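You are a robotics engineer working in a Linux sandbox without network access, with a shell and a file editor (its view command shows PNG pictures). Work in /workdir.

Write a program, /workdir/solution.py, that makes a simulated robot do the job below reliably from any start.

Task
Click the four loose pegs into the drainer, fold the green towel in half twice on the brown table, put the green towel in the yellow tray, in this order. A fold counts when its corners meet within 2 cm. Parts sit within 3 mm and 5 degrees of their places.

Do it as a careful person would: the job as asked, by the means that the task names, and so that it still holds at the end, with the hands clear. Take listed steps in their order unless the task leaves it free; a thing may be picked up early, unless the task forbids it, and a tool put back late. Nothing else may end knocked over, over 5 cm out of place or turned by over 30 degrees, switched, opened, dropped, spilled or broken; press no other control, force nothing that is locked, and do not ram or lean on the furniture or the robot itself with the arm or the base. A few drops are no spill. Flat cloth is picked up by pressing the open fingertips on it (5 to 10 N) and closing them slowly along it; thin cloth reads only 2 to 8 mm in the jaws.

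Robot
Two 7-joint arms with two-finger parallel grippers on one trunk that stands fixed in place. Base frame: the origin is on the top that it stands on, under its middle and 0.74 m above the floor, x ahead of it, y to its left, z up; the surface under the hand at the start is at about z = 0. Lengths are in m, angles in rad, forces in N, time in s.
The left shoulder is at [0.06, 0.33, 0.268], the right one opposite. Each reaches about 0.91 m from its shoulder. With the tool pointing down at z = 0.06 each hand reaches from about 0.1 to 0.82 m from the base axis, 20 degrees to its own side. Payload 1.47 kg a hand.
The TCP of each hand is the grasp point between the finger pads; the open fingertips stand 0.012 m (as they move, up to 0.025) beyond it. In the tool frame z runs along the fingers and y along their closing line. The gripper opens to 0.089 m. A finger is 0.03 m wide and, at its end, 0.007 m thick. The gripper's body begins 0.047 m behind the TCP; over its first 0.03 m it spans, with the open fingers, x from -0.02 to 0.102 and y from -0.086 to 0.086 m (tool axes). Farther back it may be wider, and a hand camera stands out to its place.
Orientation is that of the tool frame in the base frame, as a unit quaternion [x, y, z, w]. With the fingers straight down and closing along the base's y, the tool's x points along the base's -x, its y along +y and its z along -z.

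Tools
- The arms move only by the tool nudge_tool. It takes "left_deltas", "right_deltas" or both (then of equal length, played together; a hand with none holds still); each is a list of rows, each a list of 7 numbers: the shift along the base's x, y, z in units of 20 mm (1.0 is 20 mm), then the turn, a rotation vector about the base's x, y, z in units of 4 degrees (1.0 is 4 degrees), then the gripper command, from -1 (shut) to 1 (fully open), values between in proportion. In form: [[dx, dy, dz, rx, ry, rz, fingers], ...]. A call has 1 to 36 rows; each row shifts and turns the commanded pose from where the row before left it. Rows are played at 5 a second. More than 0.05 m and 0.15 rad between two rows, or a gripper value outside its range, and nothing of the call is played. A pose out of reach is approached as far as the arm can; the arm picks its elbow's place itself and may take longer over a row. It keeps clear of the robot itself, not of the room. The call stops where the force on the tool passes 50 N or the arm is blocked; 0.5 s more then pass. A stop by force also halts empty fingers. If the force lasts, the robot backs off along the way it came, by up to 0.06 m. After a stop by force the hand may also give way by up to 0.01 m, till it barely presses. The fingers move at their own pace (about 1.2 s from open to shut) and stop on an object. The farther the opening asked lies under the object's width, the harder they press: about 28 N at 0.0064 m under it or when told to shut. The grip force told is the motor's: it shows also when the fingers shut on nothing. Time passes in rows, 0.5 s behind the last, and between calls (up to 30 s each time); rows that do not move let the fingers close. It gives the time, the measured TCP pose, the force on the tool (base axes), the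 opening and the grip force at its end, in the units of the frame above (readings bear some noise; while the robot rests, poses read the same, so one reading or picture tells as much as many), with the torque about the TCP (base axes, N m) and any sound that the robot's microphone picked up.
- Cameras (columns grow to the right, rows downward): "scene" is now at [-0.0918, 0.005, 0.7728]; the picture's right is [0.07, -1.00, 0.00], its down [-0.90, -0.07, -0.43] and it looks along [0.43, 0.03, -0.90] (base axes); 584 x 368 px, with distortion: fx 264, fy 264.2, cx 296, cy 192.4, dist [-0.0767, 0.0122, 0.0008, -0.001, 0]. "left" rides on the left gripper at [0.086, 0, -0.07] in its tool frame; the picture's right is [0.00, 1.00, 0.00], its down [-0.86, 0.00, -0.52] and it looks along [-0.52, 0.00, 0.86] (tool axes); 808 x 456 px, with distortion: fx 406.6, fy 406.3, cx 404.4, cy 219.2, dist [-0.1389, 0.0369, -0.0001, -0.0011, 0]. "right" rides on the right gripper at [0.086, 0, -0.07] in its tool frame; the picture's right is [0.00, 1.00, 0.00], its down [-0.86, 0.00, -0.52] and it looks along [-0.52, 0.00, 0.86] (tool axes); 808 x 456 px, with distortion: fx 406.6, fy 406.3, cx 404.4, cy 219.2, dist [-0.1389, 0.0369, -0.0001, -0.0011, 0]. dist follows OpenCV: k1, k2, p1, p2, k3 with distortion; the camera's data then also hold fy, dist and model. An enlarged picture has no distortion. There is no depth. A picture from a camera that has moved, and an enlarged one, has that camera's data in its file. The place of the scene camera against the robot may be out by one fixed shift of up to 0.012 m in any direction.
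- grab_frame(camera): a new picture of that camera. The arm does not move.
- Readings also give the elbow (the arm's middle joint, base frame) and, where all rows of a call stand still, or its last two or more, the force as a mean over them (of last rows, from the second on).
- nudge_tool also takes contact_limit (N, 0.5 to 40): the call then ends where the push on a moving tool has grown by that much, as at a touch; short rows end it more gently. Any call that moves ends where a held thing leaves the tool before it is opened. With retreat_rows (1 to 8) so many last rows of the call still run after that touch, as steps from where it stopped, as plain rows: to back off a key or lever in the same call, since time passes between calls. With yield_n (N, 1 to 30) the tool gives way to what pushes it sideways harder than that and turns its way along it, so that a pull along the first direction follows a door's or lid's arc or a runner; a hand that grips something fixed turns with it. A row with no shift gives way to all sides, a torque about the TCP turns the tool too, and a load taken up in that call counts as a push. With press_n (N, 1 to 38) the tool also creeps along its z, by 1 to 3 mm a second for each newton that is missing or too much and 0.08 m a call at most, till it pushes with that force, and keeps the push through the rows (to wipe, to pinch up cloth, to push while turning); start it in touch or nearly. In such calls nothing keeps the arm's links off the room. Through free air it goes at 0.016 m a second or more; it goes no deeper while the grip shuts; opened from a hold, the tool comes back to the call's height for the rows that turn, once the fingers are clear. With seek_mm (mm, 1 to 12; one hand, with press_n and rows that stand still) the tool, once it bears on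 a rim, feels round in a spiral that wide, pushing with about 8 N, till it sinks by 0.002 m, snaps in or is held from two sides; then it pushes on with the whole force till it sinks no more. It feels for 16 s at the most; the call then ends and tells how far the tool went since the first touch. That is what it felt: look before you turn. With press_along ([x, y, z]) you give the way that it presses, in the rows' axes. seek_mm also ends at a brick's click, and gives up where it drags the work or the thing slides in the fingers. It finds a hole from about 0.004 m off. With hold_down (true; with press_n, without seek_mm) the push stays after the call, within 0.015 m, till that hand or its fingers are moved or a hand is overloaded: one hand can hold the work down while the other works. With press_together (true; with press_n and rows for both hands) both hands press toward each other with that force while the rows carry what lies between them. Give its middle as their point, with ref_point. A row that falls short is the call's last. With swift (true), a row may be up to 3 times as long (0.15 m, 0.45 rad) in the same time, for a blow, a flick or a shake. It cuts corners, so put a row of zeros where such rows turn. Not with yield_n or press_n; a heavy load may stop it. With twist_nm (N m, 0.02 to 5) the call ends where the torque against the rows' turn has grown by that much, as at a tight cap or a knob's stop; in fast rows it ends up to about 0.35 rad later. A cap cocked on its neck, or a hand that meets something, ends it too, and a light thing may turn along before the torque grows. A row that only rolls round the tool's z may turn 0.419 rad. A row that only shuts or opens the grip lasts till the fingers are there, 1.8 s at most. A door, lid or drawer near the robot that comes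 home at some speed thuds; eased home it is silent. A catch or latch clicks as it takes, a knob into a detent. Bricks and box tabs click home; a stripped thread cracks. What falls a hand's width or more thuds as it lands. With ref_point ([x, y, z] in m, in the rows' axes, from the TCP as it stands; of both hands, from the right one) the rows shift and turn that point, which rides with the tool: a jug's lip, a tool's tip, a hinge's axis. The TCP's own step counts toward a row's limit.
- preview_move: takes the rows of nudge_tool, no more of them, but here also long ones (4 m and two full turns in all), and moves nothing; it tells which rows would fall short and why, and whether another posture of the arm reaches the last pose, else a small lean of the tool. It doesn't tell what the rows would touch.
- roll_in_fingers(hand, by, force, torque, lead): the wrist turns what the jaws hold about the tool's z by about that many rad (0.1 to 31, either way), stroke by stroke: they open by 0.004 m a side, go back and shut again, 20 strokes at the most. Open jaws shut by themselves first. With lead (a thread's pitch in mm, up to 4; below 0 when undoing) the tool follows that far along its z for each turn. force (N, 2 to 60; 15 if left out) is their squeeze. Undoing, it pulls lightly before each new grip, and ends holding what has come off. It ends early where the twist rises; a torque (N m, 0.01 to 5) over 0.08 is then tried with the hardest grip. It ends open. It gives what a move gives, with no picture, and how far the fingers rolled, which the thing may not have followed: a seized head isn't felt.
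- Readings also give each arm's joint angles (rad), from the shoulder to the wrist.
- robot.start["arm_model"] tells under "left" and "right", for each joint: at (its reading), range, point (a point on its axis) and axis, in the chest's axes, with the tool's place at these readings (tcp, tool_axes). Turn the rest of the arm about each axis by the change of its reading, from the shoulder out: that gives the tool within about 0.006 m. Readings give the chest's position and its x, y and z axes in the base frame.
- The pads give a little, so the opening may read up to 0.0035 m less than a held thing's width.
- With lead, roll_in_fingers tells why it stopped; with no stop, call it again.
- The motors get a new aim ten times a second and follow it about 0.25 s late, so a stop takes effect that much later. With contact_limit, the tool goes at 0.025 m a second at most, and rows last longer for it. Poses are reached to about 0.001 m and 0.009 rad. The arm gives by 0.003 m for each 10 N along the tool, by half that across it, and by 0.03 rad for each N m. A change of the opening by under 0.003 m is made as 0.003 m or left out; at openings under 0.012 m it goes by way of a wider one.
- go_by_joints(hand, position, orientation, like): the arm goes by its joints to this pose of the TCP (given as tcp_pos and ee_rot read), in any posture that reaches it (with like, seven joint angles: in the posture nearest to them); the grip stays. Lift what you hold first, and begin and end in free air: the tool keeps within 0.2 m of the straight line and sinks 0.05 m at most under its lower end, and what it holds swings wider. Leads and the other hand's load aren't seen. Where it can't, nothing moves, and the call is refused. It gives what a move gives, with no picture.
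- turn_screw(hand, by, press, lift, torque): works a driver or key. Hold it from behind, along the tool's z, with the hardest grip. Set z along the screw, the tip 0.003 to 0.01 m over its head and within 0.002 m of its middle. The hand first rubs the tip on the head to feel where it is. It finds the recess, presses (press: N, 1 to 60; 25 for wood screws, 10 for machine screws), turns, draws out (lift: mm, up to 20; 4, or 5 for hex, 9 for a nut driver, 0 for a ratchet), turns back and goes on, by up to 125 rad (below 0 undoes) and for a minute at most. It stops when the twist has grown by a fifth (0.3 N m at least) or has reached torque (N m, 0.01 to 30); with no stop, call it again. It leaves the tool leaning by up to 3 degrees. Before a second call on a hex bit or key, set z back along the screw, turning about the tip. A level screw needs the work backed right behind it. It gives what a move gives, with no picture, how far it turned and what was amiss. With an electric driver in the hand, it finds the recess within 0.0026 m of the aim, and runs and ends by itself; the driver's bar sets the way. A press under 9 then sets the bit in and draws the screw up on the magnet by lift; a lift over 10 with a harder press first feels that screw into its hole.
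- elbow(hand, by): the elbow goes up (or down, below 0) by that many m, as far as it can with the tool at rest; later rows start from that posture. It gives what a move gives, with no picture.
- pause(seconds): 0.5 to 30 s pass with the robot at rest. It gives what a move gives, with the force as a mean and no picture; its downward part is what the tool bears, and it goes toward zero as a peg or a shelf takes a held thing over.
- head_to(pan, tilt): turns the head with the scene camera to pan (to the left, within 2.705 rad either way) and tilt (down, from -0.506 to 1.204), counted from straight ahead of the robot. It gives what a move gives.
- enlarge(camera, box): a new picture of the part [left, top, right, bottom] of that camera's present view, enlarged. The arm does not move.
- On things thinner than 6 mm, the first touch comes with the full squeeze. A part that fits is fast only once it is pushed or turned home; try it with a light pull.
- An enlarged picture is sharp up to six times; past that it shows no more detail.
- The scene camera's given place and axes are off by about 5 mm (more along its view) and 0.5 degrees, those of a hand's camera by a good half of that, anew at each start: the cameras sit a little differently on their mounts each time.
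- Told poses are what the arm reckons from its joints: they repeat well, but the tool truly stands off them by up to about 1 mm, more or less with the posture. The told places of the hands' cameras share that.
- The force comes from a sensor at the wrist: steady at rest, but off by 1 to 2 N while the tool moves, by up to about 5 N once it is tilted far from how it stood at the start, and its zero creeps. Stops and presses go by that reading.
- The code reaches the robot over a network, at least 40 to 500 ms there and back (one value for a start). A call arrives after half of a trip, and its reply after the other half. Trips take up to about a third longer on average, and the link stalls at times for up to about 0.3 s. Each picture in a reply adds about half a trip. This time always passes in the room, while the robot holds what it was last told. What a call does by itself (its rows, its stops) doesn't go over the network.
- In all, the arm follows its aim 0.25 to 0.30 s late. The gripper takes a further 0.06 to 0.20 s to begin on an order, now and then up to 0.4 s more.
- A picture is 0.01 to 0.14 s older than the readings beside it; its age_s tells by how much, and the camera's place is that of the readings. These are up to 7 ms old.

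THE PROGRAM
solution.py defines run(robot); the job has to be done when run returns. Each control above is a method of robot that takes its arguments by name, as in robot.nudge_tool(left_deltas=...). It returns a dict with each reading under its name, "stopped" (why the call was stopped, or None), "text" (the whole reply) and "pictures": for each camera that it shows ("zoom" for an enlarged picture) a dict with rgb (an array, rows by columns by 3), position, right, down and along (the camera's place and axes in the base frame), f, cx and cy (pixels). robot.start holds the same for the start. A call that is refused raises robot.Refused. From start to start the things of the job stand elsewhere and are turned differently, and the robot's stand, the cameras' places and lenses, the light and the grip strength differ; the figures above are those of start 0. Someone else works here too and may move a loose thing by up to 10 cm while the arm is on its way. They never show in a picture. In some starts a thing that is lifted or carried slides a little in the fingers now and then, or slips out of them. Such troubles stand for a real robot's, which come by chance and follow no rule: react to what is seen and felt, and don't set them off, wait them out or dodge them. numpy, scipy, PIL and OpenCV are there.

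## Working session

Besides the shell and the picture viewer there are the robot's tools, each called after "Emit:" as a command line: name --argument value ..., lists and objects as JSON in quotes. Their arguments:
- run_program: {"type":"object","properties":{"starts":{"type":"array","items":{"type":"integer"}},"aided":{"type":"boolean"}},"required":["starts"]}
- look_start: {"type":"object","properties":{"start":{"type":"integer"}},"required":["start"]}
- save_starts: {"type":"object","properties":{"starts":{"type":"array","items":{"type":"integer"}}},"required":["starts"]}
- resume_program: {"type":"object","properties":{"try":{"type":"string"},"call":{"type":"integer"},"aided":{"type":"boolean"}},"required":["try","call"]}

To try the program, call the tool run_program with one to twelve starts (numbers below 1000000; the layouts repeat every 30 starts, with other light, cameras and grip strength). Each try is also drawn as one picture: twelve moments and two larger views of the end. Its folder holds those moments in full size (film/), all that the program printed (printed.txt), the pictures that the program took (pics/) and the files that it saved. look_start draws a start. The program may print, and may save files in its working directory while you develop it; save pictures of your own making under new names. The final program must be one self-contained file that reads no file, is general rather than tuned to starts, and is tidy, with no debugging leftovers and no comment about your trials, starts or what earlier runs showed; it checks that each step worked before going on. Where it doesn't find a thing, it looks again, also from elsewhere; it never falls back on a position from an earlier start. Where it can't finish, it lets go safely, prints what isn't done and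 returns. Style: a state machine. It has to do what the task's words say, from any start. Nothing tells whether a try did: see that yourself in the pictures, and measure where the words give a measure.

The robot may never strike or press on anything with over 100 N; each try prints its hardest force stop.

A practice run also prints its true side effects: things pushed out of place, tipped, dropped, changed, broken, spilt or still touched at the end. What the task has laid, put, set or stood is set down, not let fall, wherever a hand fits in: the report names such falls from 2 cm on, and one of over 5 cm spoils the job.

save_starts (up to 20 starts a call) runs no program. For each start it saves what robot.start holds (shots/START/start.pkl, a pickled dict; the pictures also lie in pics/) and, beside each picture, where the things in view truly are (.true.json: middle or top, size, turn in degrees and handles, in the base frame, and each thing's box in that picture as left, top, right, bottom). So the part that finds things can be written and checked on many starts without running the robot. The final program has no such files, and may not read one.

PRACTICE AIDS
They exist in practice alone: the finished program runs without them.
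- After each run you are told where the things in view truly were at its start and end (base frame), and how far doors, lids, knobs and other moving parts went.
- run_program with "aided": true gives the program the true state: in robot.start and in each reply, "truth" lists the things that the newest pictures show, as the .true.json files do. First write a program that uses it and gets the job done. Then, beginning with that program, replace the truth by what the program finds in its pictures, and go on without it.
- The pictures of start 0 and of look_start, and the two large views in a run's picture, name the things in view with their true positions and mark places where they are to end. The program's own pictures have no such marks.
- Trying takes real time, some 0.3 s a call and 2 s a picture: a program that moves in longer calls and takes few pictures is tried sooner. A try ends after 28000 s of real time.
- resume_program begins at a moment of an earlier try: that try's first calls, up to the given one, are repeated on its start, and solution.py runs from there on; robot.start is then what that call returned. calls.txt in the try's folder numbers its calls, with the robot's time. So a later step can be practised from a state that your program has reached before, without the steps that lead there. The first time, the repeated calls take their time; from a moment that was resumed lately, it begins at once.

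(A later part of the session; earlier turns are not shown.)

```bash
cd /workdir; cat src/30_things.py src/40_towel.py
```

```text
# ---------------------------------------------------------------- finding the rigid things
TABLE_SIZE = np.array([0.69, 1.29])
TRAY_SIZE, TRAY_RIM, TRAY_FLOOR = np.array([0.26, 0.20]), 0.022, 0.004
PLATE_SIZE, PLATE_TOP, RACK_SIZE = np.array([0.17, 0.115]), 0.012, np.array([0.135, 0.08])
SOCKETS = np.array([(x, y) for x in (-0.056, 0.0, 0.056) for y in (-0.0288, 0.0288)])
SOCKET_RIM, SOCKET_RADIUS = 0.0315, 0.0095
BLOCK_SIZE, BLOCK_TOP = np.array([0.09, 0.09]), 0.02
SLOTS = np.array(list(itertools.product((-0.025, 0.025), repeat=2)))
PEG_LENGTH, PEG_STUB, COLLAR_RADIUS = 0.095, 0.014, 0.009
ROOM = ((-0.15, -0.95), (0.72, 0.95))


class Box(namedtuple("Box", "centre yaw size")):
    """A rectangle on the table."""

    def place(self, local):
        return self.centre + np.asarray(local) @ np.array([direction(self.yaw), across(direction(self.yaw))])

    def local(self, xy):
        return (np.asarray(xy)[..., :2] - self.centre) @ np.array([direction(self.yaw), across(direction(self.yaw))]).T

    def outside(self, xy):
        """How far points lie outside it; below zero inside."""
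        over = np.abs(self.local(xy)) - self.size / 2
        return np.linalg.norm(np.maximum(over, 0), axis=-1) + np.minimum(over.max(-1), 0)


def placed(poses, points, tangents):
    """An outline given in a thing's own axes, at each of many poses (x, y, yaw)."""
    turns = Rotation.from_rotvec(poses[:, 2:] * UP).as_matrix().transpose(0, 2, 1)
    return points @ turns + at(poses[:, None, :2], 0.0), tangents @ turns


def box_outline(size, z, count):
    shares = np.linspace(-0.42, 0.42, count)
    ways = [(side * np.eye(2)[k], np.eye(2)[1 - k]) for k in (0, 1) for side in (-0.5, 0.5)]
    return (np.array([at((out + share * way) * size, z) for out, way in ways for share in shares]),
            np.array([at(way, 0.0) for _, way in ways for _ in shares]))


def ring_outline(radius, z, count=12):
    spokes = direction(np.arange(count) * 2 * np.pi / count)
    return at(radius * spokes, z), at(across(spokes), 0.0)


def joined(outlines):
    return tuple(np.concatenate(part, -2) for part in zip(*outlines))


def outline_score(views, outline):
    return lambda poses: np.mean([view.edge_match(*placed(poses, *outline)).mean(-1) for view in views], 0)


def blueness(view):
    red, green, blue = view.colours
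    return np.clip(((blue - (red + green) / 2) / (blue + red + 25) - 0.15) / 0.2, 0, 1)


def yellowness(view):
    red, green, blue = view.colours
    hue = (green - blue) / (np.abs(red - blue) + 5)
    return np.clip((hue - 0.6) / 0.1, 0, 1) * (hue < 1.15) * np.clip((green - blue - 45) / 30, 0, 1)


def evidence(views, measure, grid, z):
    return np.max([view.sample(measure(view), grid.level(z)) for view in views], 0)


def best_match(values, grid, pattern, yaws):
    """The pose (x, y, yaw) at which a pattern, a function of a thing's own x and y, best matches a map."""
    reach = Grid((-0.2, -0.2), (0.2, 0.2), grid.step)
    found = []
    for yaw in yaws:
        kernel = pattern(Box(reach.xy.mean((0, 1)), yaw, None).local(reach.xy)).astype(np.float32)
        scores = cv2.filter2D(values, -1, kernel / kernel[kernel > 0].sum(), borderType=cv2.BORDER_CONSTANT)
        _, score, _, cell = cv2.minMaxLoc(scores)
        found.append((score, *grid.place(cell), yaw))
    return np.array(max(found)[1:]), max(found)[0]


def woodness(view):
    red, green, blue = view.colours
    return ((red > 1.15 * green) & (green > 1.05 * blue) & (red > 60)).astype(np.float32)


def find_table(views):
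    """The table's outline: edges with wood on their inner side."""
    outline, within = box_outline(TABLE_SIZE, 0.0, 40), box_outline(TABLE_SIZE - 0.03, 0.0, 40)
    centre = np.zeros(3)
    for axis, low, high in ((1, -0.45, 0.45), (0, 0.0, 0.38), (1, -0.45, 0.45)):
        trials = np.tile(centre, (int((high - low) / 0.0015), 1))
        trials[:, axis] = np.linspace(low, high, len(trials))
        centre = trials[np.argmax(sum((view.edge_match(*placed(trials, *outline))
                                       * view.sample(woodness(view), placed(trials, *within)[0])).mean(-1)
                                      for view in views))]
    return Box(centre[:2], 0.0, TABLE_SIZE)


def find_tray(views, table):
    grid = Grid(*ROOM, 0.005)
    yellow = evidence(views, yellowness, grid, 0.012) * (table.outside(grid.xy) < 0.02)

    def pattern(xy):
        outside = Box(np.zeros(2), 0.0, TRAY_SIZE).outside(xy)
        return (outside < 0) - 1.0 * ((outside > 0.005) & (outside < 0.03))

    pose, score = best_match(yellow, grid, pattern, np.radians(np.arange(0, 180, 4)))
    if score < 0.4:
        return None
    pose, _ = climb(outline_score(views, box_outline(TRAY_SIZE, TRAY_RIM, 12)), pose, (0.002, 0.002, 0.02), 2, 3)
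    return Box(pose[:2], pose[2], TRAY_SIZE)


def socket_outline(middle=(0.0, 0.0)):
    points, tangents = joined([ring_outline(SOCKET_RADIUS, SOCKET_RIM), ring_outline(0.0052, SOCKET_RIM - 0.0015, 8),
                               ring_outline(SOCKET_RADIUS, PLATE_TOP, 8)])
    return points + at(middle, 0.0), tangents


def find_drainer(views, table):
    grid = Grid(*ROOM, 0.0025)
    blue = evidence(views, blueness, grid, 0.022) * (table.outside(grid.xy) < 0)

    def pattern(xy):
        nearest = np.linalg.norm(xy[..., None, :] - SOCKETS, axis=-1).min(-1)
        return (nearest < 0.008) - 0.3 * ((nearest > 0.022) & (nearest < 0.03))

    pose, score = best_match(blue, grid, pattern, np.radians(np.arange(0, 180, 5)))
    if score < 0.3:
        return None
    return max((fit_drainer(views, Box(pose[:2] + step * direction(pose[2]), pose[2], PLATE_SIZE))
                for step in np.unique(SOCKETS[:, 0])), key=lambda found: found[1])[0]


def fit_drainer(views, near):
    """The drainer where it lies within a few mm of near, and how well it shows."""
    outline = joined([box_outline(PLATE_SIZE, PLATE_TOP, 16)] + [socket_outline(middle) for middle in SOCKETS])
    pose, score = climb(outline_score(views, outline), (*near.centre, near.yaw), (0.0015, 0.0015, 0.02), 3, 3)
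    return Box(pose[:2], pose[2], PLATE_SIZE), score


def fit_socket(view, near):
    """The middle of an empty socket that lies within a few mm of near, and how well it shows."""
    score = outline_score([view], socket_outline())
    return climb(lambda xy: score(at(xy, 0.0)), near, (0.0006, 0.0006), 3, 8)


def peg_match(view, feet, axes=UP):
    """How well the view shows pegs with their collars' undersides at feet and their shafts along axes."""
    feet, axes = (part[..., None, :] for part in np.broadcast_arrays(feet, axes))
    side = unit(np.cross(axes, view.position - feet))
    front = np.cross(side, axes)

    def arc(height, radius, half, count):
        angles = np.radians(np.linspace(-half, half, count))[:, None]
        return (feet + height * axes + radius * (np.cos(angles) * front + np.sin(angles) * side),
                np.cos(angles) * side - np.sin(angles) * front)

    heights = np.linspace(0.018, 0.088, 7)[:, None]
    shaft = [(feet + heights * axes + sign * (0.0066 - 0.009 * heights) * side, axes + 0 * heights) for sign in (-1, 1)]
    parts = shaft + [arc(PEG_LENGTH - 0.001, -0.0056, 105, 8), arc(0.004, COLLAR_RADIUS, 100, 6),
                     arc(0.0, COLLAR_RADIUS, 60, 4)]
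    return view.edge_match(*joined(parts)).mean(-1)


def fit_peg(views, near, z, reach=0.004):
    """The place of an upright peg with its collar at height z, within reach of near, and how well it shows."""
    return climb(lambda xy: np.mean([peg_match(view, at(xy, z)) for view in views], 0), near,
                 (0.0008, 0.0008), 3, int(reach / 0.0008))


def find_block(view, table, drainer):
    """The peg block, the pegs in it (the clearest first) and how well it shows; bright peg tops lead to it."""
    grid = Grid(*ROOM, 0.0015)
    top = view.sample(np.log(view.colours[2] + 20), grid.level(BLOCK_TOP + PEG_LENGTH), np.nan)
    spots = np.nan_to_num(cv2.GaussianBlur(top, (0, 0), 2) - cv2.GaussianBlur(top, (0, 0), 4.5))
    spots *= (table.outside(grid.xy) < 0) & (drainer.outside(grid.xy) > 0.01)
    leads = sorted((fit_peg([view], xy, BLOCK_TOP, 0.003) for xy in grid.place(peaks(spots, 5, 60))),
                   key=lambda lead: -lead[1])[:8]
    if not leads:
        return None, [], 0.0
    rim = outline_score([view], box_outline(BLOCK_SIZE, BLOCK_TOP, 10))
    hole, hole_run = ring_outline(0.0058, 0.0)

    def slots(poses):
        places = placed(poses, at(SLOTS, BLOCK_TOP), at(SLOTS, 0.0))[0]
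        return peg_match(view, places), view.edge_match(places[..., None, :] + hole, hole_run).mean(-1)

    def score(poses):
        return 0.4 * rim(poses) + 0.6 * np.maximum(*slots(poses)).mean(-1)

    yaws = np.radians(np.arange(0, 360, 2.0))
    trials = np.concatenate([at(xy - np.linalg.norm(SLOTS[0]) * direction(yaws + np.pi / 4), yaws) for xy, _ in leads])
    pose, quality = climb(score, trials[score(trials).argmax()], (0.001, 0.001, 0.02), 3)
    block = Box(pose[:2], pose[2], BLOCK_SIZE)
    filled, empty = (part[0] for part in slots(pose[None]))
    return block, [block.place(SLOTS[k]) for k in np.argsort(-filled) if filled[k] > max(empty[k], 0.15)], quality


def socket_freeness(views, middle):
    """From 0 to 1: how much of a socket's blue rim, which a peg's collar would cover, the best view shows."""
    rim = ring_outline(0.0055, SOCKET_RIM)[0] + at(middle, 0.0)
    return max(view.sample(blueness(view), rim).mean() for view in views)
# ---------------------------------------------------------------- seeing the towel
TOWEL = np.array([0.37, 0.272])
STRIPE_PITCH, STRIPE_WIDTH = 0.068, 0.010       # the pale stripes run along the towel's length
FRINGE = 0.0025                                 # the towel looks this much larger all round
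# A pinch leaves a crease, and one near a corner would make the corner stand up. So the towel is
# taken by a ridge that meets a short edge this far from the corner, or that points at the corner.
HEM_ALONG, HEM_INSIDE, NOSE_INSIDE = 0.054, 0.016, 0.045
Corner = namedtuple("Corner", "tip inward angle")
Ridge = namedtuple("Ridge", "xy az on_hem")     # az: from the ridge's outer end into the cloth


def disc(radius):
    cells = int(round(radius))
    return cv2.getStructuringElement(cv2.MORPH_ELLIPSE, (2 * cells + 1, 2 * cells + 1))


def stripe_side(guess, middle):
    """The place nearest to a guess that lies within the stripe with that middle."""
    return np.clip(guess, middle - STRIPE_WIDTH / 2, middle + STRIPE_WIDTH / 2)


class Cloth:
    """The towel's outline on the table as one view shows it: its green, and the pale stripes next to that."""

    def __init__(self, view, low, high, step=0.0015, z=0.002):
        self.grid = grid = Grid(low, high, step)
        pixels = view.project(grid.level(z))
        self.seen = view.shows(pixels, 1)
        red, green, blue = (sample(plane, pixels) for plane in view.colours)
        tint = (green - red) / (green + red + 10)
        core = (tint > 0.06) & (green > 1.08 * blue) & (green > 22)
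        core = cv2.morphologyEx(core.astype(np.uint8), cv2.MORPH_OPEN, disc(0.002 / step))
        beyond = cv2.distanceTransform(1 - core, cv2.DIST_L2, 3) * step
        wood = tint[(beyond < 0.06) & (tint < -0.06) & (blue > 0.35 * green)]
        pale = (tint > (0.52 * np.median(wood) if wood.size else -0.06)) & (blue > 0.52 * green) & (green > 45)
        mask = (core | (pale & (beyond < 0.016))).astype(np.uint8)
        mask = cv2.morphologyEx(cv2.morphologyEx(mask, cv2.MORPH_CLOSE, disc(0.002 / step)), cv2.MORPH_OPEN, disc(1))
        outline = max(cv2.findContours(mask, cv2.RETR_EXTERNAL, cv2.CHAIN_APPROX_NONE)[0], key=cv2.contourArea,
                      default=np.zeros((1, 1, 2), np.int32))
        self.mask = cv2.drawContours(np.zeros_like(mask), [outline], 0, 1, cv2.FILLED)
        plain = np.median(tint[core > 0]) if core.any() else 1.0
        self.stripes = (np.clip(1.4 - 2 * tint / plain, 0, 1) * self.mask).astype(np.float32)
        self.cells = outline[:, 0]
        self.outline = grid.place(self.cells)
        self.true_edge = ndimage.binary_erosion(self.seen, iterations=3)[self.cells[:, 1], self.cells[:, 0]]
        self.area = self.mask.sum() * step ** 2

    def covers(self, xy):
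        return sample(self.mask, self.grid.cell(xy)) > 0

    def box(self, part, yaw):
        """The smallest rectangle round a part of the outline, its first side the one that is nearer to that yaw."""
        centre, size, angle = cv2.minAreaRect(self.outline[part].astype(np.float32))
        quarters = int(np.round((yaw - np.radians(angle)) / (np.pi / 2)))
        return Box(np.array(centre), np.radians(angle + 90 * quarters), np.roll(size, quarters))

    def corners(self, radius=0.03, widest=np.radians(150)):
        """The outline's corners, the sharpest first."""
        kernel = disc(radius / self.grid.step).astype(np.float32)
        offsets = np.arange(len(kernel), dtype=np.float32) - len(kernel) // 2
        columns, rows = self.cells.T

        def summed(weights, image):
            return cv2.filter2D(image.astype(np.float32), -1, weights, borderType=cv2.BORDER_CONSTANT)[rows, columns]

        angles = 2 * np.pi * summed(kernel / kernel.sum(), self.mask | ~self.seen)
        inward = np.arctan2(summed(kernel * offsets[:, None], self.mask), summed(kernel * offsets, self.mask))
        found = []
        for k in np.argsort(angles)[:np.sum(angles < widest)]:
            near = np.linalg.norm(self.outline - self.outline[k], axis=1) < 0.6 * radius
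            if angles[k] <= angles[near].min() and not near[found].any():
                found.append(k)
        return [Corner(self.outline[k], float(inward[k]), float(angles[k])) for k in found]

    def far_edge(self):
        """The straight edge that faces away from the robot, as a Box that points left; no length if there is none."""
        rows = self.mask.any(1)
        far = np.stack([np.where(self.mask, self.grid.xy[..., 0], -1.0).max(1), self.grid.xy[:, 0, 1]], 1)[rows]
        yaws = np.radians(np.arange(68, 112.1, 0.5))
        depths = across(direction(yaws)) @ far.T
        on_edge = np.abs(depths - np.median(depths, 1, keepdims=True)) < 0.005
        points = far[on_edge[on_edge.sum(1).argmax()]]
        if len(points) < 10:
            return Box(far.mean(0), np.pi / 2, np.zeros(2))
        frame = Box(points.mean(0), np.pi / 2 - np.arctan(np.polyfit(points[:, 1], points[:, 0], 1)[0]), None)
        runs, depths = frame.local(self.outline).T
        runs = runs[depths < 0.09]
        return Box(frame.place(((runs.min() + runs.max()) / 2, 0.0)), frame.yaw,
                   np.array([np.ptp(runs), len(points) * self.grid.step / np.sin(frame.yaw)]))

    def edge(self, start, along, inward, band, reach=0.025):
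        """How far inward of a line the outline runs, over a band along the line; nan if it isn't seen there."""
        points = self.outline[self.true_edge] - start
        run, depth = points @ along, points @ inward
        depth = depth[(run > band[0]) & (run < band[1]) & (np.abs(depth) < reach)]
        return float(np.median(depth)) if len(depth) * self.grid.step > 0.4 * (band[1] - band[0]) else np.nan

    def profile(self, image, start, along, inward, runs, depths):
        """For each run along a line: a map's mean over the depths inward of it."""
        places = start + np.asarray(runs)[:, None, None] * along + np.asarray(depths)[:, None] * inward
        return sample(image.astype(np.float32), self.grid.cell(places)).mean(1)

    def stripe(self, start, along, inward, low, high):
        """How far along a short edge a stripe meets it, between low and high; nan if none does."""
        runs = np.arange(low, high, 0.001)
        pale = ndimage.uniform_filter1d(self.profile(self.stripes, start, along, inward, runs,
                                                     np.linspace(0.006, 0.036, 11)), 5)
        band = (np.abs(runs - runs[pale.argmax()]) < STRIPE_WIDTH) & (pale > 0.5 * pale.max())
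        return float(runs[band].mean()) if pale.max() > 0.6 else np.nan

    def stripe_run(self, within=None):
        """The stripes' direction (in a Box, if one is given), and from 0 to 1 how well they agree on it."""
        pale = cv2.GaussianBlur(self.stripes, (0, 0), 0.002 / self.grid.step)
        inside = cv2.erode(self.mask, disc(0.006 / self.grid.step)) > 0
        if within is not None:
            inside &= within.outside(self.grid.xy) < 0
        doubled = -(cv2.Sobel(pale, -1, 1, 0) + 1j * cv2.Sobel(pale, -1, 0, 1))[inside] ** 2
        return float(np.angle(doubled.sum()) / 2 % np.pi), float(np.abs(doubled.sum()) / (np.abs(doubled).sum() + 1e-9))

    def hem_ridge(self, corner):
        """The ridge on a corner's short edge, if that lies flat and free up to its first stripe; else None."""
        index = np.linalg.norm(self.outline - corner.tip, axis=1).argmin()
        runs = np.arange(-0.04, 0.09, 0.001)
        for way in (1, -1):
            points = self.outline[(index + way * np.arange(1 + len(self.outline) // 2)) % len(self.outline)]
            away = np.maximum.accumulate(np.linalg.norm(points - points[0], axis=1))
            part = points[(away > 0.022) & (away < 0.078)]
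            if len(part) < 10:
                continue
            _, spreads, (along, _) = np.linalg.svd(part - part.mean(0), full_matrices=False)
            along = along * np.sign(along @ (part[-1] - points[0]))
            inward = across(along) * np.sign(across(along) @ direction(corner.inward))
            start = part.mean(0) + along * ((points[0] - part.mean(0)) @ along)
            stripe = self.stripe(start, along, inward, 0.03, 0.088)
            between = (runs > stripe - 0.045) & (runs < stripe - 0.012)
            pale, covered = (self.profile(image, start, along, inward, runs, np.linspace(low, 0.038, 9))
                             for image, low in ((self.stripes, 0.006), (self.mask, 0.028)))
            if (between.any() and spreads[1] / np.sqrt(len(part)) < 0.002 and pale[between].mean() < 0.2
                    and covered[between].min() > 0.5):
                long_edge = stripe_side(runs[covered > 0.5][0] + FRINGE + STRIPE_PITCH, stripe) - STRIPE_PITCH
                return Ridge(start + (long_edge + HEM_ALONG) * along + HEM_INSIDE * inward, heading(inward), True)
        return None

    def nose_ridge(self, corner):
        """A ridge that points at a corner, in the middle of the cloth behind it."""
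        offsets = self.grid.xy[self.mask > 0] - corner.tip
        behind = offsets[np.abs(np.linalg.norm(offsets, axis=1) - NOSE_INSIDE) < 0.01]
        inward = unit(behind.mean(0)) if len(behind) else direction(corner.inward)
        return Ridge(corner.tip + NOSE_INSIDE * inward, heading(inward), False)

    def ridge(self, corner):
        return self.hem_ridge(corner) or self.nose_ridge(corner)


def cloth_near(view, xy, reach, z=0.002):
    """The towel round a place in a close view, taken to lie at that height."""
    return Cloth(view, xy - reach, xy + reach, 0.001, z)
```

```bash
cd /workdir; cat src/50_job.py src/55_pegs.py src/58_room.py
```

```text
# ---------------------------------------------------------------- the job: looking round
def lookout(hand, x=0.42, y=0.28):
    return Pose(np.array([x, y * SIDE[hand], 0.38]), 0.0, np.radians([12, 0]))


class Worker:
    """What all states share: the arms, what has been found, and looking round."""

    def __init__(self, robot):
        self.arms = Arms(robot)
        self.table = self.tray = self.drainer = self.block = self.head_view = None
        self.calibrated = set()

    def begin(self):
        for hand in sorted(HANDS, key=lambda hand: -abs(self.arms.place(hand)[1])):
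            self.arms.take_posture(hand, lookout(hand))
        self.arms.call("head_to", pan=0.0, tilt=1.12)
        return self.survey

    def calibrated_look(self, hand):
        """A picture with the fingers open, which also tells how the camera sits if that isn't known yet."""
        arms = self.arms
        picture = arms.picture(hand)
        mount = None if hand in self.calibrated else find_mount(View(picture))
        if mount is not None:
            arms.mount[hand] = mount
            self.calibrated.add(hand)
        return hand_view(picture, arms.place(hand), arms.mount[hand])

    def look_round(self, x=0.42, y=0.28):
        """Pictures of the whole table from both hands, with open and with shut fingers, and from the head."""
        arms = self.arms
        for hand in HANDS:
            if distance(arms.place(hand), lookout(hand, x, y).p) > 0.01 or arms.opening(hand) < 0.085:
                arms.swing_to(hand, lookout(hand, x, y), opening=MAX_OPENING)
        arms.grip({hand: MAX_OPENING for hand in HANDS})
        views = [self.calibrated_look(hand) for hand in HANDS]
        arms.grip({hand: 0.012 for hand in HANDS})
        return views + [arms.look(camera) for camera in (*HANDS, "scene")]

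    def note_drainer(self, drainer):
        """Keeps the drainer's pose, its sockets numbered as before."""
        if self.drainer is not None and abs(wrap(drainer.yaw - self.drainer.yaw)) > np.pi / 2:
            drainer = drainer._replace(yaw=drainer.yaw + np.pi)
        self.drainer = drainer

    def survey_things(self):
        """Finds the table and what stands on it, looking again from elsewhere if something is missed."""
        for spot in ((0.42, 0.28), (0.36, 0.17), (0.40, 0.38)):
            views = self.look_round(*spot)
            self.table = self.table or find_table(views)
            tray, drainer = find_tray(views, self.table), find_drainer(views[:-1], self.table)
            if tray and drainer:
                self.tray, self.head_view = tray, views[-1]
                self.note_drainer(drainer)
                return views
        raise Setback("the tray or the drainer was not found")
# ---------------------------------------------------------------- the job: the pegs
PEG_COUNT = 4
PEG_GRIP = 0.092            # TCP above the collar's underside: the top is held, the hand clears other pegs
CARRY_Z, PEG_OPENING = 0.26, 0.03
PEG_LEANS, PEG_TURNS = np.radians([-15, -7, 0]), np.radians([0, 25, -25, 50, -50, 75, -75, 100, -100])


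class PegWorker(Worker):
    """The states that take the pegs from the block and click them into the drainer."""

    def __init__(self, robot):
        super().__init__(robot)
        self.free_sockets = None
        self.hand, self.lean, self.turn = "left", PEG_LEANS[0], 0.0
        self.peg_from = None        # where the held peg stood
        self.socket = None          # where it is to go
        self.seated = 0.0           # the TCP's height when it is home

    def over(self, xy, z, outward=0.0):
        """The peg hand above a place; with no turn its camera is on the far side from the arm's base."""
        az = radial(self.hand, xy) + self.turn
        return Pose(at(xy + outward * direction(az), z), az, self.lean * direction(az))

    def choose_attitude(self, way, leans=None, turns=PEG_TURNS):
        """Sets the first lean and turn with which the hand can go the way."""
        for self.turn, self.lean in itertools.product(turns, [self.lean] if leans is None else leans):
            poses = way()
            if self.arms.reachable({self.hand: swing(self.hand, self.arms.pose(self.hand), poses[0]) + poses[1:]}):
                return poses
        raise Setback("the hand cannot get there")

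    def view_from_above(self, xy, z, outward, leans=None, **options):
        self.arms.swing_to(self.hand, *self.choose_attitude(lambda: [self.over(xy, z, outward)], leans), **options)

    def survey(self):
        views = self.survey_things()
        block, pegs, quality = max((find_block(view, self.table, self.drainer) for view in views),
                                   key=lambda found: found[2])
        if quality < 0.25 or not pegs:
            raise Setback("no peg was found")
        self.block = block
        self.hand = min(HANDS, key=lambda hand: max(distance(BASE[hand], box.centre) for box in (block, self.drainer)))
        return self.fetch_peg if self.free_sockets is not None else self.count_sockets

    def count_sockets(self):
        views = []
        for outward in (0.10, 0.05):
            self.view_from_above(self.drainer.centre, CARRY_Z, outward, PEG_LEANS, opening=MAX_OPENING)
            views.append(self.calibrated_look(self.hand))
        self.follow_drainer(views)
        freeness = [socket_freeness(views, middle) for middle in self.drainer.place(SOCKETS)]
        note("freeness", np.round(freeness, 2))
        free = sorted(np.argsort(freeness)[-PEG_COUNT:])
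        if min(freeness[k] for k in free) < 0.4:
            raise Setback("the drainer's free sockets were not all seen")
        self.free_sockets = free
        return self.fetch_peg

    def follow_drainer(self, views):
        """Finds the drainer afresh in close pictures; it may have been moved."""
        drainer, score = fit_drainer(views, self.drainer)
        note("drainer", score, drainer.centre - self.drainer.centre)
        if score < 0.2:
            drainer = find_drainer(views, self.table) or find_drainer([self.arms.look("scene")], self.table)
        if drainer is None:
            raise Setback("the drainer was not found")
        self.note_drainer(drainer)

    def fetch_peg(self):
        arms, hand = self.arms, self.hand
        self.view_from_above(self.block.centre, 0.21, 0.04, PEG_LEANS, opening=MAX_OPENING)
        block, pegs, quality = find_block(arms.look(hand), self.table, self.drainer)
        note("block", quality, len(pegs))
        if quality < 0.25 or not pegs:
            raise Setback("the block is no longer where it was")
        self.block, peg = block, pegs[0]
        nearest = min(distance(socket, BASE[hand]) for socket in self.drainer.place(SOCKETS[self.free_sockets]))
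        arms.asked[hand] = PEG_OPENING
        self.choose_attitude(lambda: [self.over(peg, z) for z in (0.165, BLOCK_TOP + PEG_GRIP - 0.012, CARRY_Z)],
                             PEG_LEANS[:1] if nearest < 0.19 else PEG_LEANS)
        arms.go(hand, self.over(peg, 0.165), step=0.02)
        peg, score = fit_peg([arms.look(hand)], peg, BLOCK_TOP)
        note("peg", peg, score, np.degrees(self.lean))
        if score < 0.25:
            raise Setback("the peg is no longer where it was")
        if arms.go(hand, self.over(peg, 0.15), self.over(peg, BLOCK_TOP + PEG_GRIP), contact_limit=6):
            raise Setback("the fingers met something above the peg")
        arms.grip({hand: 0.0})
        self.peg_from = peg
        if not self.holds_peg():
            raise Setback("the fingers missed the peg")
        arms.go(hand, self.over(peg, 0.14), step=0.012)
        arms.go(hand, self.over(peg, CARRY_Z), step=0.03)
        return self.aim_peg

    def holds_peg(self):
        return self.arms.asked[self.hand] == 0 and 0.008 < self.arms.opening(self.hand) < 0.016

    def aim_peg(self):
        """Takes the peg over the next free socket, and sees where that is and how far the peg hangs down."""
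        arms, hand = self.arms, self.hand
        self.view_from_above(self.drainer.centre, CARRY_Z, 0.07, step=0.035)
        self.follow_drainer([arms.look(hand)])
        socket = self.drainer.place(SOCKETS[self.free_sockets[0]])
        others = np.delete(self.drainer.place(SOCKETS), self.free_sockets, 0) - socket
        sights = direction(radial(hand, socket) + PEG_TURNS)
        hidden = np.any((sights @ others.T > 0) & (sights @ others.T < 0.085) & (np.abs(across(sights) @ others.T) < 0.02), 1)
        way = self.choose_attitude(lambda: [self.over(socket, z) for z in (CARRY_Z, 0.165, 0.112)],
                                   turns=PEG_TURNS[~hidden])
        arms.go(hand, *way[:2], step=0.03)
        if not self.holds_peg():
            raise Setback("the peg slipped out")
        view = arms.look(hand)
        self.socket, score = fit_socket(view, socket)
        tcp = arms.place(hand)
        (hang,), _ = climb(lambda hangs: peg_match(view, tcp - hangs * UP), (PEG_GRIP + 0.01,), (0.001,), 3, 15)
        self.seated = SOCKET_RIM + hang
        note("socket", self.socket, score, "held", hang, np.degrees(self.turn))
        if score < 0.25:
            raise Setback("the socket is no longer where it was")
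        return self.seat_peg

    def seat_peg(self):
        """Feels the peg into the socket and pushes until it clicks."""
        arms, hand = self.arms, self.hand
        arms.heard = ""
        arms.go(hand, self.over(self.socket, 0.16), self.over(self.socket, self.seated), contact_limit=4)
        arms.press(hand, 8, 5)
        note("first", arms.place(hand) - at(self.socket, self.seated), arms.heard)
        if arms.place(hand)[2] > self.seated + PEG_STUB - 0.002:
            arms.press(hand, 10, 4, seek_mm=6)
            self.socket = arms.place(hand)[:2]
            note("seek", arms.place(hand) - at(self.socket, self.seated), arms.heard, arms.reading["text"][-300:])
            if arms.place(hand)[2] > self.seated + PEG_STUB - 0.002:
                raise Setback("the peg did not enter its socket")
        shifted = np.zeros(2)
        for force in (17, 23):
            if "snap" not in arms.heard:
                drift = self.socket - arms.place(hand)[:2]
                arms.press(hand, force, 7, drift)
                shifted += drift
                note("press", force, arms.place(hand) - at(self.socket, self.seated), arms.heard)
        arms.press(hand, 1.5, 5, -shifted)
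        arms.grip({hand: PEG_OPENING})
        arms.go(hand, arms.shifted(hand, 0.09 * UP), step=0.03)
        return self.next_peg if "snap" in arms.heard and not P.get('deaf') else self.press_peg

    def press_peg(self):
        """No click was heard: pushes on the peg's top with shut fingers, and feels whether it is down."""
        arms, hand, top = self.arms, self.hand, SOCKET_RIM + PEG_LENGTH + TIPS
        self.socket, score = fit_peg([arms.look(hand)], self.socket, SOCKET_RIM)
        if score < 0.2:
            raise Setback("the peg does not stand in its socket")
        arms.grip({hand: 0.0})
        way = self.choose_attitude(lambda: [self.over(self.socket, top + rise, -TIPS * self.lean) for rise in (0.03, 0.012, -0.004)],
                                   PEG_LEANS[::-1])
        arms.go(hand, *way[:2], step=0.02)
        arms.go(hand, way[2], contact_limit=4)
        arms.press(hand, 26, 8)
        arms.press(hand, 3, 5)
        proud = arms.place(hand)[2] - top
        note("proud", proud, arms.heard)
        arms.go(hand, arms.shifted(hand, 0.06 * UP), step=0.03)
        if abs(proud) > 0.003 and "snap" not in arms.heard:
            raise Setback("the peg did not click")
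        return self.next_peg

    def next_peg(self):
        self.free_sockets.pop(0)
        return self.fetch_peg if self.free_sockets else self.pegs_done

    def clear_peg_hand(self):
        """After a setback: lifts the hand clear, with its peg unless that already stands in a socket."""
        arms, hand = self.arms, self.hand
        place = arms.place(hand)
        inserted = self.holds_peg() and self.drainer.outside(place) < 0 and place[2] < self.seated + PEG_STUB - 0.004
        if inserted or not self.holds_peg():
            arms.grip({hand: PEG_OPENING})
        if place[2] < CARRY_Z - 0.02:
            arms.go(hand, arms.shifted(hand, (CARRY_Z - 0.02 - place[2]) * UP), step=0.02, slack=0.03)
        return self.press_peg if inserted else self.aim_peg if self.holds_peg() else self.survey

    def put_peg_back(self):
        arms, hand = self.arms, self.hand
        way = self.choose_attitude(lambda: [self.over(self.peg_from, z) for z in (CARRY_Z, 0.15, BLOCK_TOP + PEG_GRIP)])
        arms.swing_to(hand, *way[:2], step=0.03)
        arms.go(hand, way[2], contact_limit=4)
        arms.grip({hand: PEG_OPENING})
        arms.go(hand, way[0], step=0.03)
# ---------------------------------------------------------------- the job: room for the towel
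CLEAR_Z = 0.24                      # from this height on a hand may move freely over the drainer's pegs
PATCH = np.array([0.28, 0.45])      # the free table that the towel needs
TRAY_ASIDE = 0.36                   # from the patch's middle to the tray's, which then lies lengthwise beside it
RIM_GRIP_Z, RIM_OPENING = 0.036, 0.026
MAST = Box(np.zeros(2), 0.0, np.array([0.15, 0.08]))


def spread_over(box):
    return box.place(box.size * np.array(list(itertools.product(np.linspace(-0.5, 0.5, 13), repeat=2))))


def tray_way(start, goal):
    """The tray's places from start to goal; it turns while it is farthest from the arms' bases."""
    bend = (goal.centre[0], start.centre[1]) if goal.centre[0] > start.centre[0] else (start.centre[0], goal.centre[1])
    stops = np.array([(*start.centre, start.yaw), (*bend, min(start, goal, key=lambda box: box.centre[0]).yaw),
                      (*goal.centre, goal.yaw)])
    places = np.array([np.interp(np.linspace(0, 2, 13), range(3), part) for part in stops.T]).T
    return [Box(place[:2], place[2], TRAY_SIZE) for place in places]


def turned_like(box, other):
    """The same rectangle, its yaw counted within a quarter turn of another's."""
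    return box._replace(yaw=other.yaw + wrap(2 * (box.yaw - other.yaw)) / 2)


class RoomMaker(Worker):
    """Chooses a free patch of table for the towel; slides the tray next to it and, later, back."""

    def __init__(self, robot):
        super().__init__(robot)
        self.far, self.mid = 0.44, 0.0      # the middle of the patch's far edge
        self.tray_home = self.tray_aside = None

    def spot(self, ahead, left, z):
        """A place counted from the middle of the patch's far edge."""
        return np.array([self.far + ahead, self.mid + left, z])

    def move_over(self, goals, opening=None):
        """Takes empty hands over everything on the table to poses or, where these are low, to above them."""
        arms = self.arms
        goals = {hand: easy(hand, at(goal.p, max(goal.p[2], CLEAR_Z)), goal.az) for hand, goal in goals.items()}
        lifts = {hand: [easy(hand, at(arms.place(hand), CLEAR_Z), arms.pose(hand).az)]
                 for hand in goals if arms.place(hand)[2] < CLEAR_Z - 0.01}
        if lifts:
            arms.raise_elbows()
            arms.travel(lifts, slack=0.02)
        for hand, goal in goals.items():
            if distance(arms.place(hand), goal.p) > 0.01 or abs(wrap(arms.pose(hand).az - goal.az)) > 0.05:
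                arms.take_posture(hand, goal)
            if opening is not None and arms.asked[hand] != opening:
                arms.grip({hand: opening})

    def park(self, *hands):
        """Takes empty hands up and out of the head's view of the patch."""
        self.move_over({hand: Pose(np.array([0.36, SIDE[hand] * max(SIDE[hand] * self.mid + 0.38, 0.22), 0.26]), 0.0)
                        for hand in hands})

    @property
    def tray_hand(self):
        return "left" if self.tray.centre[1] > self.drainer.centre[1] else "right"

    def has_room(self, points):
        """Whether parts of a low hand may be there: clear of the drainer's pegs and of walls behind the table."""
        return (self.drainer._replace(size=RACK_SIZE).outside(points).min() > 0 and points[:, 0].max() < 0.59
                and np.abs(points[:, 1] - self.table.centre[1]).max() < TABLE_SIZE[1] / 2 + 0.05)

    def choose_patch(self):
        side, front = SIDE[self.tray_hand], self.table.centre[0] + TABLE_SIZE[0] / 2
        self.far = min(front - 0.025, 0.46)
        fixed = np.concatenate([spread_over(box) for box in (self.drainer, self.block)])
        plans = []
        for mid in np.arange(-0.33, 0.335, 0.005):
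            patch = Box(np.array([self.far - 0.11, mid]), 0.0, PATCH)
            tray = turned_like(Box(np.array([self.far - 0.092, mid + side * TRAY_ASIDE]), np.pi / 2, TRAY_SIZE), self.tray)
            if (side * (mid - self.drainer.centre[1]) > 0 and patch.outside(fixed).min() > 0
                    and self.table.outside(spread_over(tray)).max() < 0.005):
                elbow_room = min(patch.outside(spread_over(self.drainer)).min(), 0.02)
                plans.append((abs(mid) + 0.3 * distance(tray.centre, self.tray.centre) - 3 * elbow_room, mid, tray))
        if not plans:
            raise Setback("there is no room for the towel")
        _, self.mid, self.tray_aside = min(plans, key=lambda plan: plan[0])
        note("plan", self.far, self.mid, "tray", tuple(self.tray), "->", self.tray_aside.centre)

    def look_at_tray(self):
        """Finds the tray afresh with the hand's camera; gives the view."""
        hand = self.tray_hand
        for outward in (0.08, 0.14):
            place = self.tray.centre + outward * direction(radial(hand, self.tray.centre))
            place[1] = np.clip(place[1], *(self.table.centre[1] + np.array([-0.55, 0.55])))
            self.move_over({hand: easy(hand, at(place, 0.33))}, MAX_OPENING)
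            view = self.arms.look(hand)
            tray = find_tray([view], self.table)
            if tray:
                self.tray = turned_like(tray, self.tray)
                return view
        raise Setback("the tray is no longer where it was")

    def rim_grip(self, way, towel):
        """The hand's poses along the tray's way, holding the rim where the towel is not in the way."""
        hand, grips = self.tray_hand, []
        for axis, sign, share, turn in itertools.product((0, 1), (-1, 1), (-0.25, 0.0, 0.25), (-1, 1)):
            poses = [Pose(at(tray.place((TRAY_SIZE - 0.004) * np.roll((sign / 2, share), axis)), RIM_GRIP_Z),
                          tray.yaw + (axis + turn) * np.pi / 2) for tray in way]
            reaches = [distance(pose.p[:2], BASE[hand]) for pose in poses]
            twist = max(abs(wrap(pose.az - radial(hand, pose.p))) for pose in poses)
            ends = [Box(pose.p[:2], pose.az, None).place([(0.105, 0.0), (0.0, 0.07), (0.0, -0.07)]) for pose in poses]
            if 0.225 < min(reaches) and max(reaches) < 0.66 and twist < 2.4 and self.has_room(np.concatenate(ends)):
                xy = poses[0].p[:2]
                free = np.linalg.norm(towel.outline - xy, axis=1).min() * (-1 if towel.covers(xy) else 1)
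                grips.append((min(free, 0.04) - 0.01 * abs(share) - 0.002 * twist, poses))
        if not grips:
            raise Setback("the tray's rim cannot be reached")
        return max(grips, key=lambda grip: grip[0])[1]

    def slide_tray(self, goal):
        """Takes the tray by its rim and slides it to the goal, unless it stands there."""
        arms, hand = self.arms, self.tray_hand
        for _ in range(3):
            view = self.look_at_tray()
            self.tray_home = self.tray_home or self.tray
            note("tray now", self.tray.centre - goal.centre, self.tray.yaw - goal.yaw)
            if distance(self.tray.centre, goal.centre) < 0.012 and abs(self.tray.yaw - goal.yaw) < 0.06:
                return
            towel = Cloth(view, self.tray.centre - 0.24, self.tray.centre + 0.24, 0.002, z=0.012)
            first, *way = self.rim_grip(tray_way(self.tray, goal), towel)
            self.move_over({hand: first})
            arms.go(hand, raised(hand, first, 0.13), first._replace(p=at(first.p, 0.06)), opening=RIM_OPENING)
            if not arms.go(hand, first, contact_limit=5):
                arms.grip({hand: 0.0})
                note("rim", first.p, first.az, arms.opening(hand), arms.force(hand))
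                if 0.0005 < arms.opening(hand) < 0.008:
                    arms.go(hand, *(pose._replace(p=pose.p + 0.001 * UP) for pose in way), step=0.012)
                    self.tray = goal
                arms.grip({hand: RIM_OPENING})
            arms.go(hand, arms.shifted(hand, 0.1 * UP), step=0.03)
        raise Setback("the tray did not follow")

    def make_room(self):
        self.choose_patch()
        self.park(OTHER[self.tray_hand])
        self.slide_tray(self.tray_aside)
        return self.size_up
```

```bash
cd /workdir; cat src/60_spread.py
```

```text
# ---------------------------------------------------------------- the job: spreading the towel
WORKTOP = ((-0.05, -0.75), (0.66, 0.75))
HOVER_Z = 0.12
HANDS_APART = 0.235         # the room that one hand needs beside the other
ASTRIDE = 0.044             # the opening from which a ridge is pinched up
GENTLE = 0.007              # the opening that holds a bunch of layers without knotting them
ONE_LAYER = (0.0018, 0.003)     # the openings that a ridge of one layer gives
# Trailing the towel from one hand: from the patch's middle toward the hand's own side, and the height.
LANE = ((-0.21, 0.46), (0.06, 0.33), (0.245, 0.19))
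# Trailing the towel from both hands: ahead of the patch's far edge, and above the height where it touches down.
SPREADING = ((0.09, 0.02), (0.0, -0.03), (-0.13, -0.11), (-0.18, -0.15), (-0.2, -0.18))


class Spreader(RoomMaker):
    """The states that get the crumpled towel flat, by moving one hand after the other to its free corners."""

    def __init__(self, robot):
        super().__init__(robot)
        self.holder = None                              # the hand that took the towel last
        self.facing = dict.fromkeys(HANDS, True)        # whether a hand's camera is on the towel's side of its grip
        self.on_hem = dict.fromkeys(HANDS, False)       # whether a hand holds one layer at a short edge

    def turned(self, hand, turn):
        """The azimuth at which a hand's ridge points toward the other hand, as far as turn allows."""
        return -SIDE[hand] * turn if self.facing[hand] else SIDE[hand] * np.pi / 2

    def abreast(self, ahead, span, z):
        """Both hands side by side, turned toward each other as far as there is room between them."""
        turn = np.interp(span, (0.17, 0.26), (0, np.pi / 2))
        ahead = min(ahead, 0.52 - self.far)
        poses = {hand: easy(hand, self.spot(ahead, SIDE[hand] * span / 2, z), self.turned(hand, turn)) for hand in HANDS}
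        return {hand: pose._replace(p=pose.p - at(TIPS * pose.lean, 0.0)) for hand, pose in poses.items()}

    def together(self, *stages, **options):
        self.arms.raise_elbows()
        return self.arms.travel({hand: [stage[hand] for stage in stages] for hand in HANDS}, **options)

    def span(self):
        return distance(*(self.arms.place(hand) for hand in HANDS))

    def zoom_in(self, low, high):
        """The towel within these bounds, as the head sees it."""
        bounds = at(list(itertools.product(*zip(low, high))), 0.0)
        cloth = Cloth(self.arms.enlarge("scene", self.head_view, bounds, 4), low, high)
        note_truth(self.arms)
        return cloth

    def from_above(self, hand, middle=None):
        """The towel round a place, or on the patch, as an empty hand sees it from high above."""
        middle = self.spot(-0.11, 0.0, 0.0)[:2] if middle is None else middle
        place = np.array([np.clip(middle[0] + 0.12, 0.3, 0.48), middle[1] + 0.07 * SIDE[hand], 0.4])
        self.move_over({hand: Pose(place - at(0.2 * easy(hand, place).lean, 0.0), 0.0)})
        front = self.table.centre[0] + TABLE_SIZE[0] / 2
        cloth = Cloth(self.arms.look(hand), middle - (0.3, 0.36), (min(middle[0] + 0.26, front + 0.02), middle[1] + 0.36))
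        note_truth(self.arms)
        return cloth

    def find_towel(self):
        """The towel wherever on the table it lies: found by the head or by looking round, then seen from above."""
        self.park(*HANDS)
        cloth = self.zoom_in(*WORKTOP)
        if cloth.area < 0.004:
            cloth = max((Cloth(view, *WORKTOP, 0.003) for view in self.look_round()), key=lambda seen: seen.area)
            self.park(*HANDS)
        if cloth.area >= 0.004:
            middle = (cloth.outline.min(0) + cloth.outline.max(0)) / 2
            cloth = self.from_above("left" if middle[1] > 0 else "right", middle)
            self.park(*HANDS)
        if cloth.area < 0.004:
            raise Setback("the towel was not found")
        return cloth

    # pinching
    def hand_fits(self, hand, xy, az, opening):
        """Whether the hand can stand on the table there."""
        frame, other = Box(xy, az, None), self.arms.pose(OTHER[hand])
        body = frame.place([(0.105, 0.025), (0.105, -0.025), (0.0, 0.07), (0.0, -0.07), (-0.04, 0.0)])
        tips = frame.place(list(itertools.product((-0.016, 0.016), np.linspace(-1, 1, 15) * (opening / 2 + 0.008))))
        return (0.215 < distance(xy, BASE[hand]) < 0.70 and abs(wrap(az - radial(hand, xy))) < np.radians(140)
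                and self.has_room(body) and MAST.outside(body).min() > 0.02
                and min(np.linalg.norm(body - point[:2], axis=1).min() for point in (other.p, BASE[OTHER[hand]])) > 0.11
                and self.table.outside(tips).max() < 0.012 and np.abs(self.tray.outside(tips) + 0.002).min() > 0.004
                and min(box.outside(tips).min() for box in (self.block, self.drainer)) > 0.002)

    def ridge_pose(self, hand, ridge):
        """The hand astride a ridge, its camera on the towel's side if there is room; None if it does not fit."""
        return next((Pose(at(ridge.xy, TIPS), az) for az in (ridge.az, ridge.az + np.pi)
                     if self.hand_fits(hand, ridge.xy, az, ASTRIDE)), None)

    def holds(self, hand):
        return self.arms.asked[hand] < 0.02 and self.arms.opening(hand) > 0.0012

    def firm_up(self, hand):
        """Shuts a gentle grip in which only a thin part of the towel lies."""
        if self.arms.asked[hand] == GENTLE and self.arms.opening(hand) < GENTLE + 0.001:
            self.arms.grip({hand: 0.0})

    def check_holds(self, *hands):
        for hand in hands:
            self.firm_up(hand)
            if not self.holds(hand):
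                raise Slipped("the towel slipped out")

    def let_go(self, *hands):
        self.arms.grip({hand: ASTRIDE for hand in hands})

    def touch_down(self, hand, pose, opening):
        self.arms.go(hand, raised(hand, pose, 0.09), pose._replace(p=at(pose.p, 0.05)), step=0.03, opening=opening)
        self.arms.go(hand, pose._replace(p=at(pose.p, 0.012)), contact_limit=4, slack=0.02)

    def nip(self, poses, opening=ASTRIDE, gently=False):
        """Presses the open fingertips on the cloth and closes them slowly; tells whether they all hold it.

        Where a hand leans, the finger that it leans toward stays in place and the other one sweeps the table."""
        arms = self.arms
        for hand, pose in poses.items():
            self.touch_down(hand, pose, opening)
        felt = [arms.place(h)[2] for h in poses]
        arms.ease_fingers({hand: unit(pose.lean) for hand, pose in poses.items()},
                          [*np.arange(opening, 0.0115, -0.004), GENTLE], press_n=10, press_along=[0, 0, -1])
        felt += [arms.opening(h) for h in poses]
        for rise in (0.004, 0.03, 0.04):
            if any(arms.asked[hand] == GENTLE for hand in poses):
                with contextlib.suppress(Slipped):
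                    arms.travel({hand: [arms.shifted(hand, rise * UP)] for hand in poses}, step=0.02, slack=0.02)
                felt += [arms.opening(h) for h in poses]
                for hand in poses:
                    self.firm_up(hand) if gently else arms.grip({hand: 0.0})
        note("nipped", list(poses), felt, "w", [arms.opening(h) for h in poses], [arms.place(h) for h in poses])
        return all(arms.opening(hand) > ONE_LAYER[0] for hand in poses)

    def pinch(self, hand, cloth, corner):
        """Pinches the towel near a corner after a close look at it, wider after a miss; tells whether it holds."""
        arms = self.arms
        for opening in (ASTRIDE, ASTRIDE + 0.008, ASTRIDE + 0.016):
            pose = self.ridge_pose(hand, cloth.ridge(corner))
            if pose is None:
                break
            if distance(arms.place(hand)[:2], pose.p[:2]) > 0.05:
                self.move_over({hand: pose})
            arms.go(hand, raised(hand, pose, HOVER_Z), opening=opening, slack=0.02)
            cloth = cloth_near(arms.look(hand), corner.tip, 0.11)
            near = [c for c in cloth.corners() if distance(c.tip, corner.tip) < 0.045 and abs(wrap(c.inward - corner.inward)) < 1]
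            corner = min(near, key=lambda c: distance(c.tip, corner.tip) + 0.01 * c.angle, default=None)
            ridge = corner and cloth.ridge(corner)
            note("corner", hand, corner and tuple(corner), ridge and tuple(ridge), true_near(corner))
            pose = ridge and self.ridge_pose(hand, ridge)
            if pose is None or not arms.reachable({hand: [raised(hand, pose, 0.08), pose]}):
                break
            if self.nip({hand: pose}, opening, gently=True):
                self.holder, self.facing[hand] = hand, pose.az == ridge.az
                self.on_hem[hand] = ridge.on_hem and arms.opening(hand) < ONE_LAYER[1]
                return True
            self.let_go(hand)
        self.park(hand)
        return False

    def ear(self, cloth, picker, held):
        """The free corner, within the picker's reach, that a long edge lying on top joins to the place held; or None."""
        ears = []
        for corner in cloth.corners():
            ridge = cloth.hem_ridge(corner)
            if ridge and SIDE[picker] * (ridge.xy[1] - held[1]) > 0.18 and self.ridge_pose(picker, ridge):
                line = Box((ridge.xy + held) / 2, heading(held - ridge.xy), np.array([distance(ridge.xy, held), 0.09]))
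                run, agreement = cloth.stripe_run(line)
                joined_up, aim = agreement * np.cos(2 * (run - line.yaw)), abs(wrap(ridge.az - line.yaw))
                note("ear", picker, corner.tip, line.size[0], joined_up, aim, true_near(corner))
                if 0.27 < line.size[0] < 0.39 and joined_up > 0.45 and aim < 0.35:
                    ears.append((joined_up - aim - 0.2 * corner.angle, corner))
        return max(ears, key=lambda ear: ear[0])[1] if ears else None

    def second_corner(self, cloth, picker, ridge):
        """Another free corner on the picker's side of a ridge, not on the same short edge; or None."""
        for corner in cloth.corners():
            other = cloth.hem_ridge(corner)
            if (other and SIDE[picker] * (other.xy[1] - ridge.xy[1]) > 0.05 and abs(wrap(other.az - ridge.az)) > 1
                    and SIDE[picker] * (corner.tip[1] - self.mid) > HANDS_APART - PATCH[1] / 2
                    and self.ridge_pose(picker, other)):
                return corner
        return None

    # states
    def take_corner(self, cloth):
        """Takes the towel, as it lies, by two free corners if it can, else by one corner, an end or its middle."""
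        arms, choices = self.arms, []
        for corner, hand in itertools.product(cloth.corners(), HANDS):
            ridge = cloth.ridge(corner)
            if self.ridge_pose(hand, ridge):
                ear = self.ear(cloth, OTHER[hand], ridge.xy) if ridge.on_hem else None
                second = ear or (self.second_corner(cloth, OTHER[hand], ridge) if ridge.on_hem else None)
                merit = (3 + 8 * (corner.tip[0] - self.far) + bool(ear) + 1.5 * bool(second) if ridge.on_hem
                         else 4 * distance(corner.tip, cloth.outline.mean(0)))
                choices.append((merit - 0.15 * corner.angle + 3 * SIDE[hand] * self.mid - 0.3 * distance(corner.tip, BASE[hand]),
                                hand, corner, second, bool(ear)))
        for _, hand, corner, second, long_edge in sorted(choices, key=lambda choice: -choice[0])[:4]:
            if not self.pinch(hand, cloth, corner):
                continue
            if not (second and self.on_hem[hand]):
                return self.take_tail
            aside = HANDS_APART - SIDE[hand] * (arms.place(hand)[1] - second.tip[1])
            note("second", second.tip, long_edge, aside)
            if aside > 0:
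                arms.go(hand, arms.shifted(hand, aside * np.array([-0.4, SIDE[hand], 0.0])), step=0.02, slack=0.02)
            if not self.pinch(OTHER[hand], cloth, second):
                return self.take_tail
            if long_edge:
                self.on_hem = dict.fromkeys(HANDS, False)
            return self.open_up
        return self.take_middle(cloth)

    def take_middle(self, cloth):
        depth = cv2.distanceTransform(cloth.mask, cv2.DIST_L2, 3)
        for xy, hand in itertools.product(cloth.grid.place(peaks(depth, 10, 6)), HANDS):
            pose = self.ridge_pose(hand, Ridge(xy, radial(hand, xy), False))
            if pose:
                self.move_over({hand: pose})
                if self.nip({hand: pose}, ASTRIDE + 0.016, gently=True):
                    self.holder, self.facing[hand], self.on_hem[hand] = hand, True, False
                    return self.take_tail
                self.let_go(hand)
                self.park(hand)
        raise Setback("the towel could not be pinched")

    def in_lane(self, hand, along, z):
        """A pose over the lane that crosses the patch toward the hand's own side."""
        place = self.spot(-0.11, along * SIDE[hand], z)
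        place[1] = np.clip(place[1], BASE[hand][1] - 0.66, BASE[hand][1] + 0.66)
        return easy(hand, place, self.turned(hand, np.pi / 4))

    def draw_out(self):
        """Lifts the towel by the one hand that holds it, and trails it on to the table along that hand's lane."""
        arms, hand = self.arms, self.holder
        self.park(OTHER[hand])
        start, lane = arms.pose(hand), [self.in_lane(hand, *point) for point in LANE]
        arms.go(hand, easy(hand, at(start.p + (lane[0].p - start.p) / 3, max(start.p[2], 0.38)), start.az), step=0.025)
        self.check_holds(hand)
        arms.raise_elbows()
        arms.swing_to(hand, lane[0], step=0.03, slack=0.03)
        arms.raise_elbows()
        arms.go(hand, *lane[1:], step=0.03)

    def take_tail(self):
        """The hanging towel ends in one of its corners: trails that on to the table and pinches it."""
        holder, picker = self.holder, OTHER[self.holder]
        self.draw_out()
        self.check_holds(holder)
        cloth = self.from_above(picker)
        ends = sorted(((SIDE[holder] * corner.tip[1] + 0.02 * corner.angle - 0.05 * cloth.ridge(corner).on_hem, corner)
                       for corner in cloth.corners()), key=lambda end: end[0])
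        if any(self.pinch(picker, cloth, corner) for rank, corner in ends[:3] if rank < ends[0][0] + 0.07):
            return self.open_up
        raise Setback("the towel's tail could not be pinched")

    def trail(self, span):
        """Lets the towel down from both hands, drawing it toward the robot so that nothing is tucked under."""
        hang = np.interp(span, (0.17, 0.28), (0.335, 0.228))
        self.together(self.abreast(-0.03, span, hang + 0.07), self.abreast(SPREADING[0][0], span, hang + 0.055), step=0.03)
        self.together(*(self.abreast(ahead, span, hang + rise) for ahead, rise in SPREADING), step=0.022, slack=0.02)

    def open_up(self):
        """Draws the towel taut between both hands and trails it on to the patch.

        Held by opposite corners it then lies double, and the upper half's stripes lead to the hand that stays."""
        self.together(self.abreast(-0.06, np.clip(self.span(), 0.18, 0.26), 0.33), step=0.03)
        self.together(self.abreast(-0.06, 0.42, 0.33), contact_limit=2)
        note("stretch", self.span(), [self.arms.opening(h) for h in HANDS], self.facing, self.on_hem)
        self.check_holds(*HANDS)
        self.trail(self.span() - 0.008)
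        self.check_holds(*HANDS)
        cloth = self.zoom_in(self.spot(-0.31, -0.29, 0.0)[:2], self.spot(0.1, 0.29, 0.0)[:2])
        run, _ = cloth.stripe_run(Box(self.spot(-0.12, 0.0, 0.0)[:2], 0.0, np.array([0.14, 0.3])))
        self.holder = "left" if run > np.pi / 2 else "right"
        note("tilt", np.degrees(run) - 90)
        if abs(run - np.pi / 2) > 0.1 and self.on_hem[self.holder]:
            return self.take_ear
        self.let_go(*HANDS)
        return self.size_up

    def take_ear(self):
        """The other hand moves to the free corner that shares a long edge with the holder's."""
        holder, picker = self.holder, OTHER[self.holder]
        self.let_go(picker)
        cloth = self.from_above(picker)
        ear = self.ear(cloth, picker, self.arms.place(holder)[:2])
        if ear and self.pinch(picker, cloth, ear):
            self.on_hem[holder] = False
            return self.open_up
        self.let_go(holder)
        return self.size_up
```

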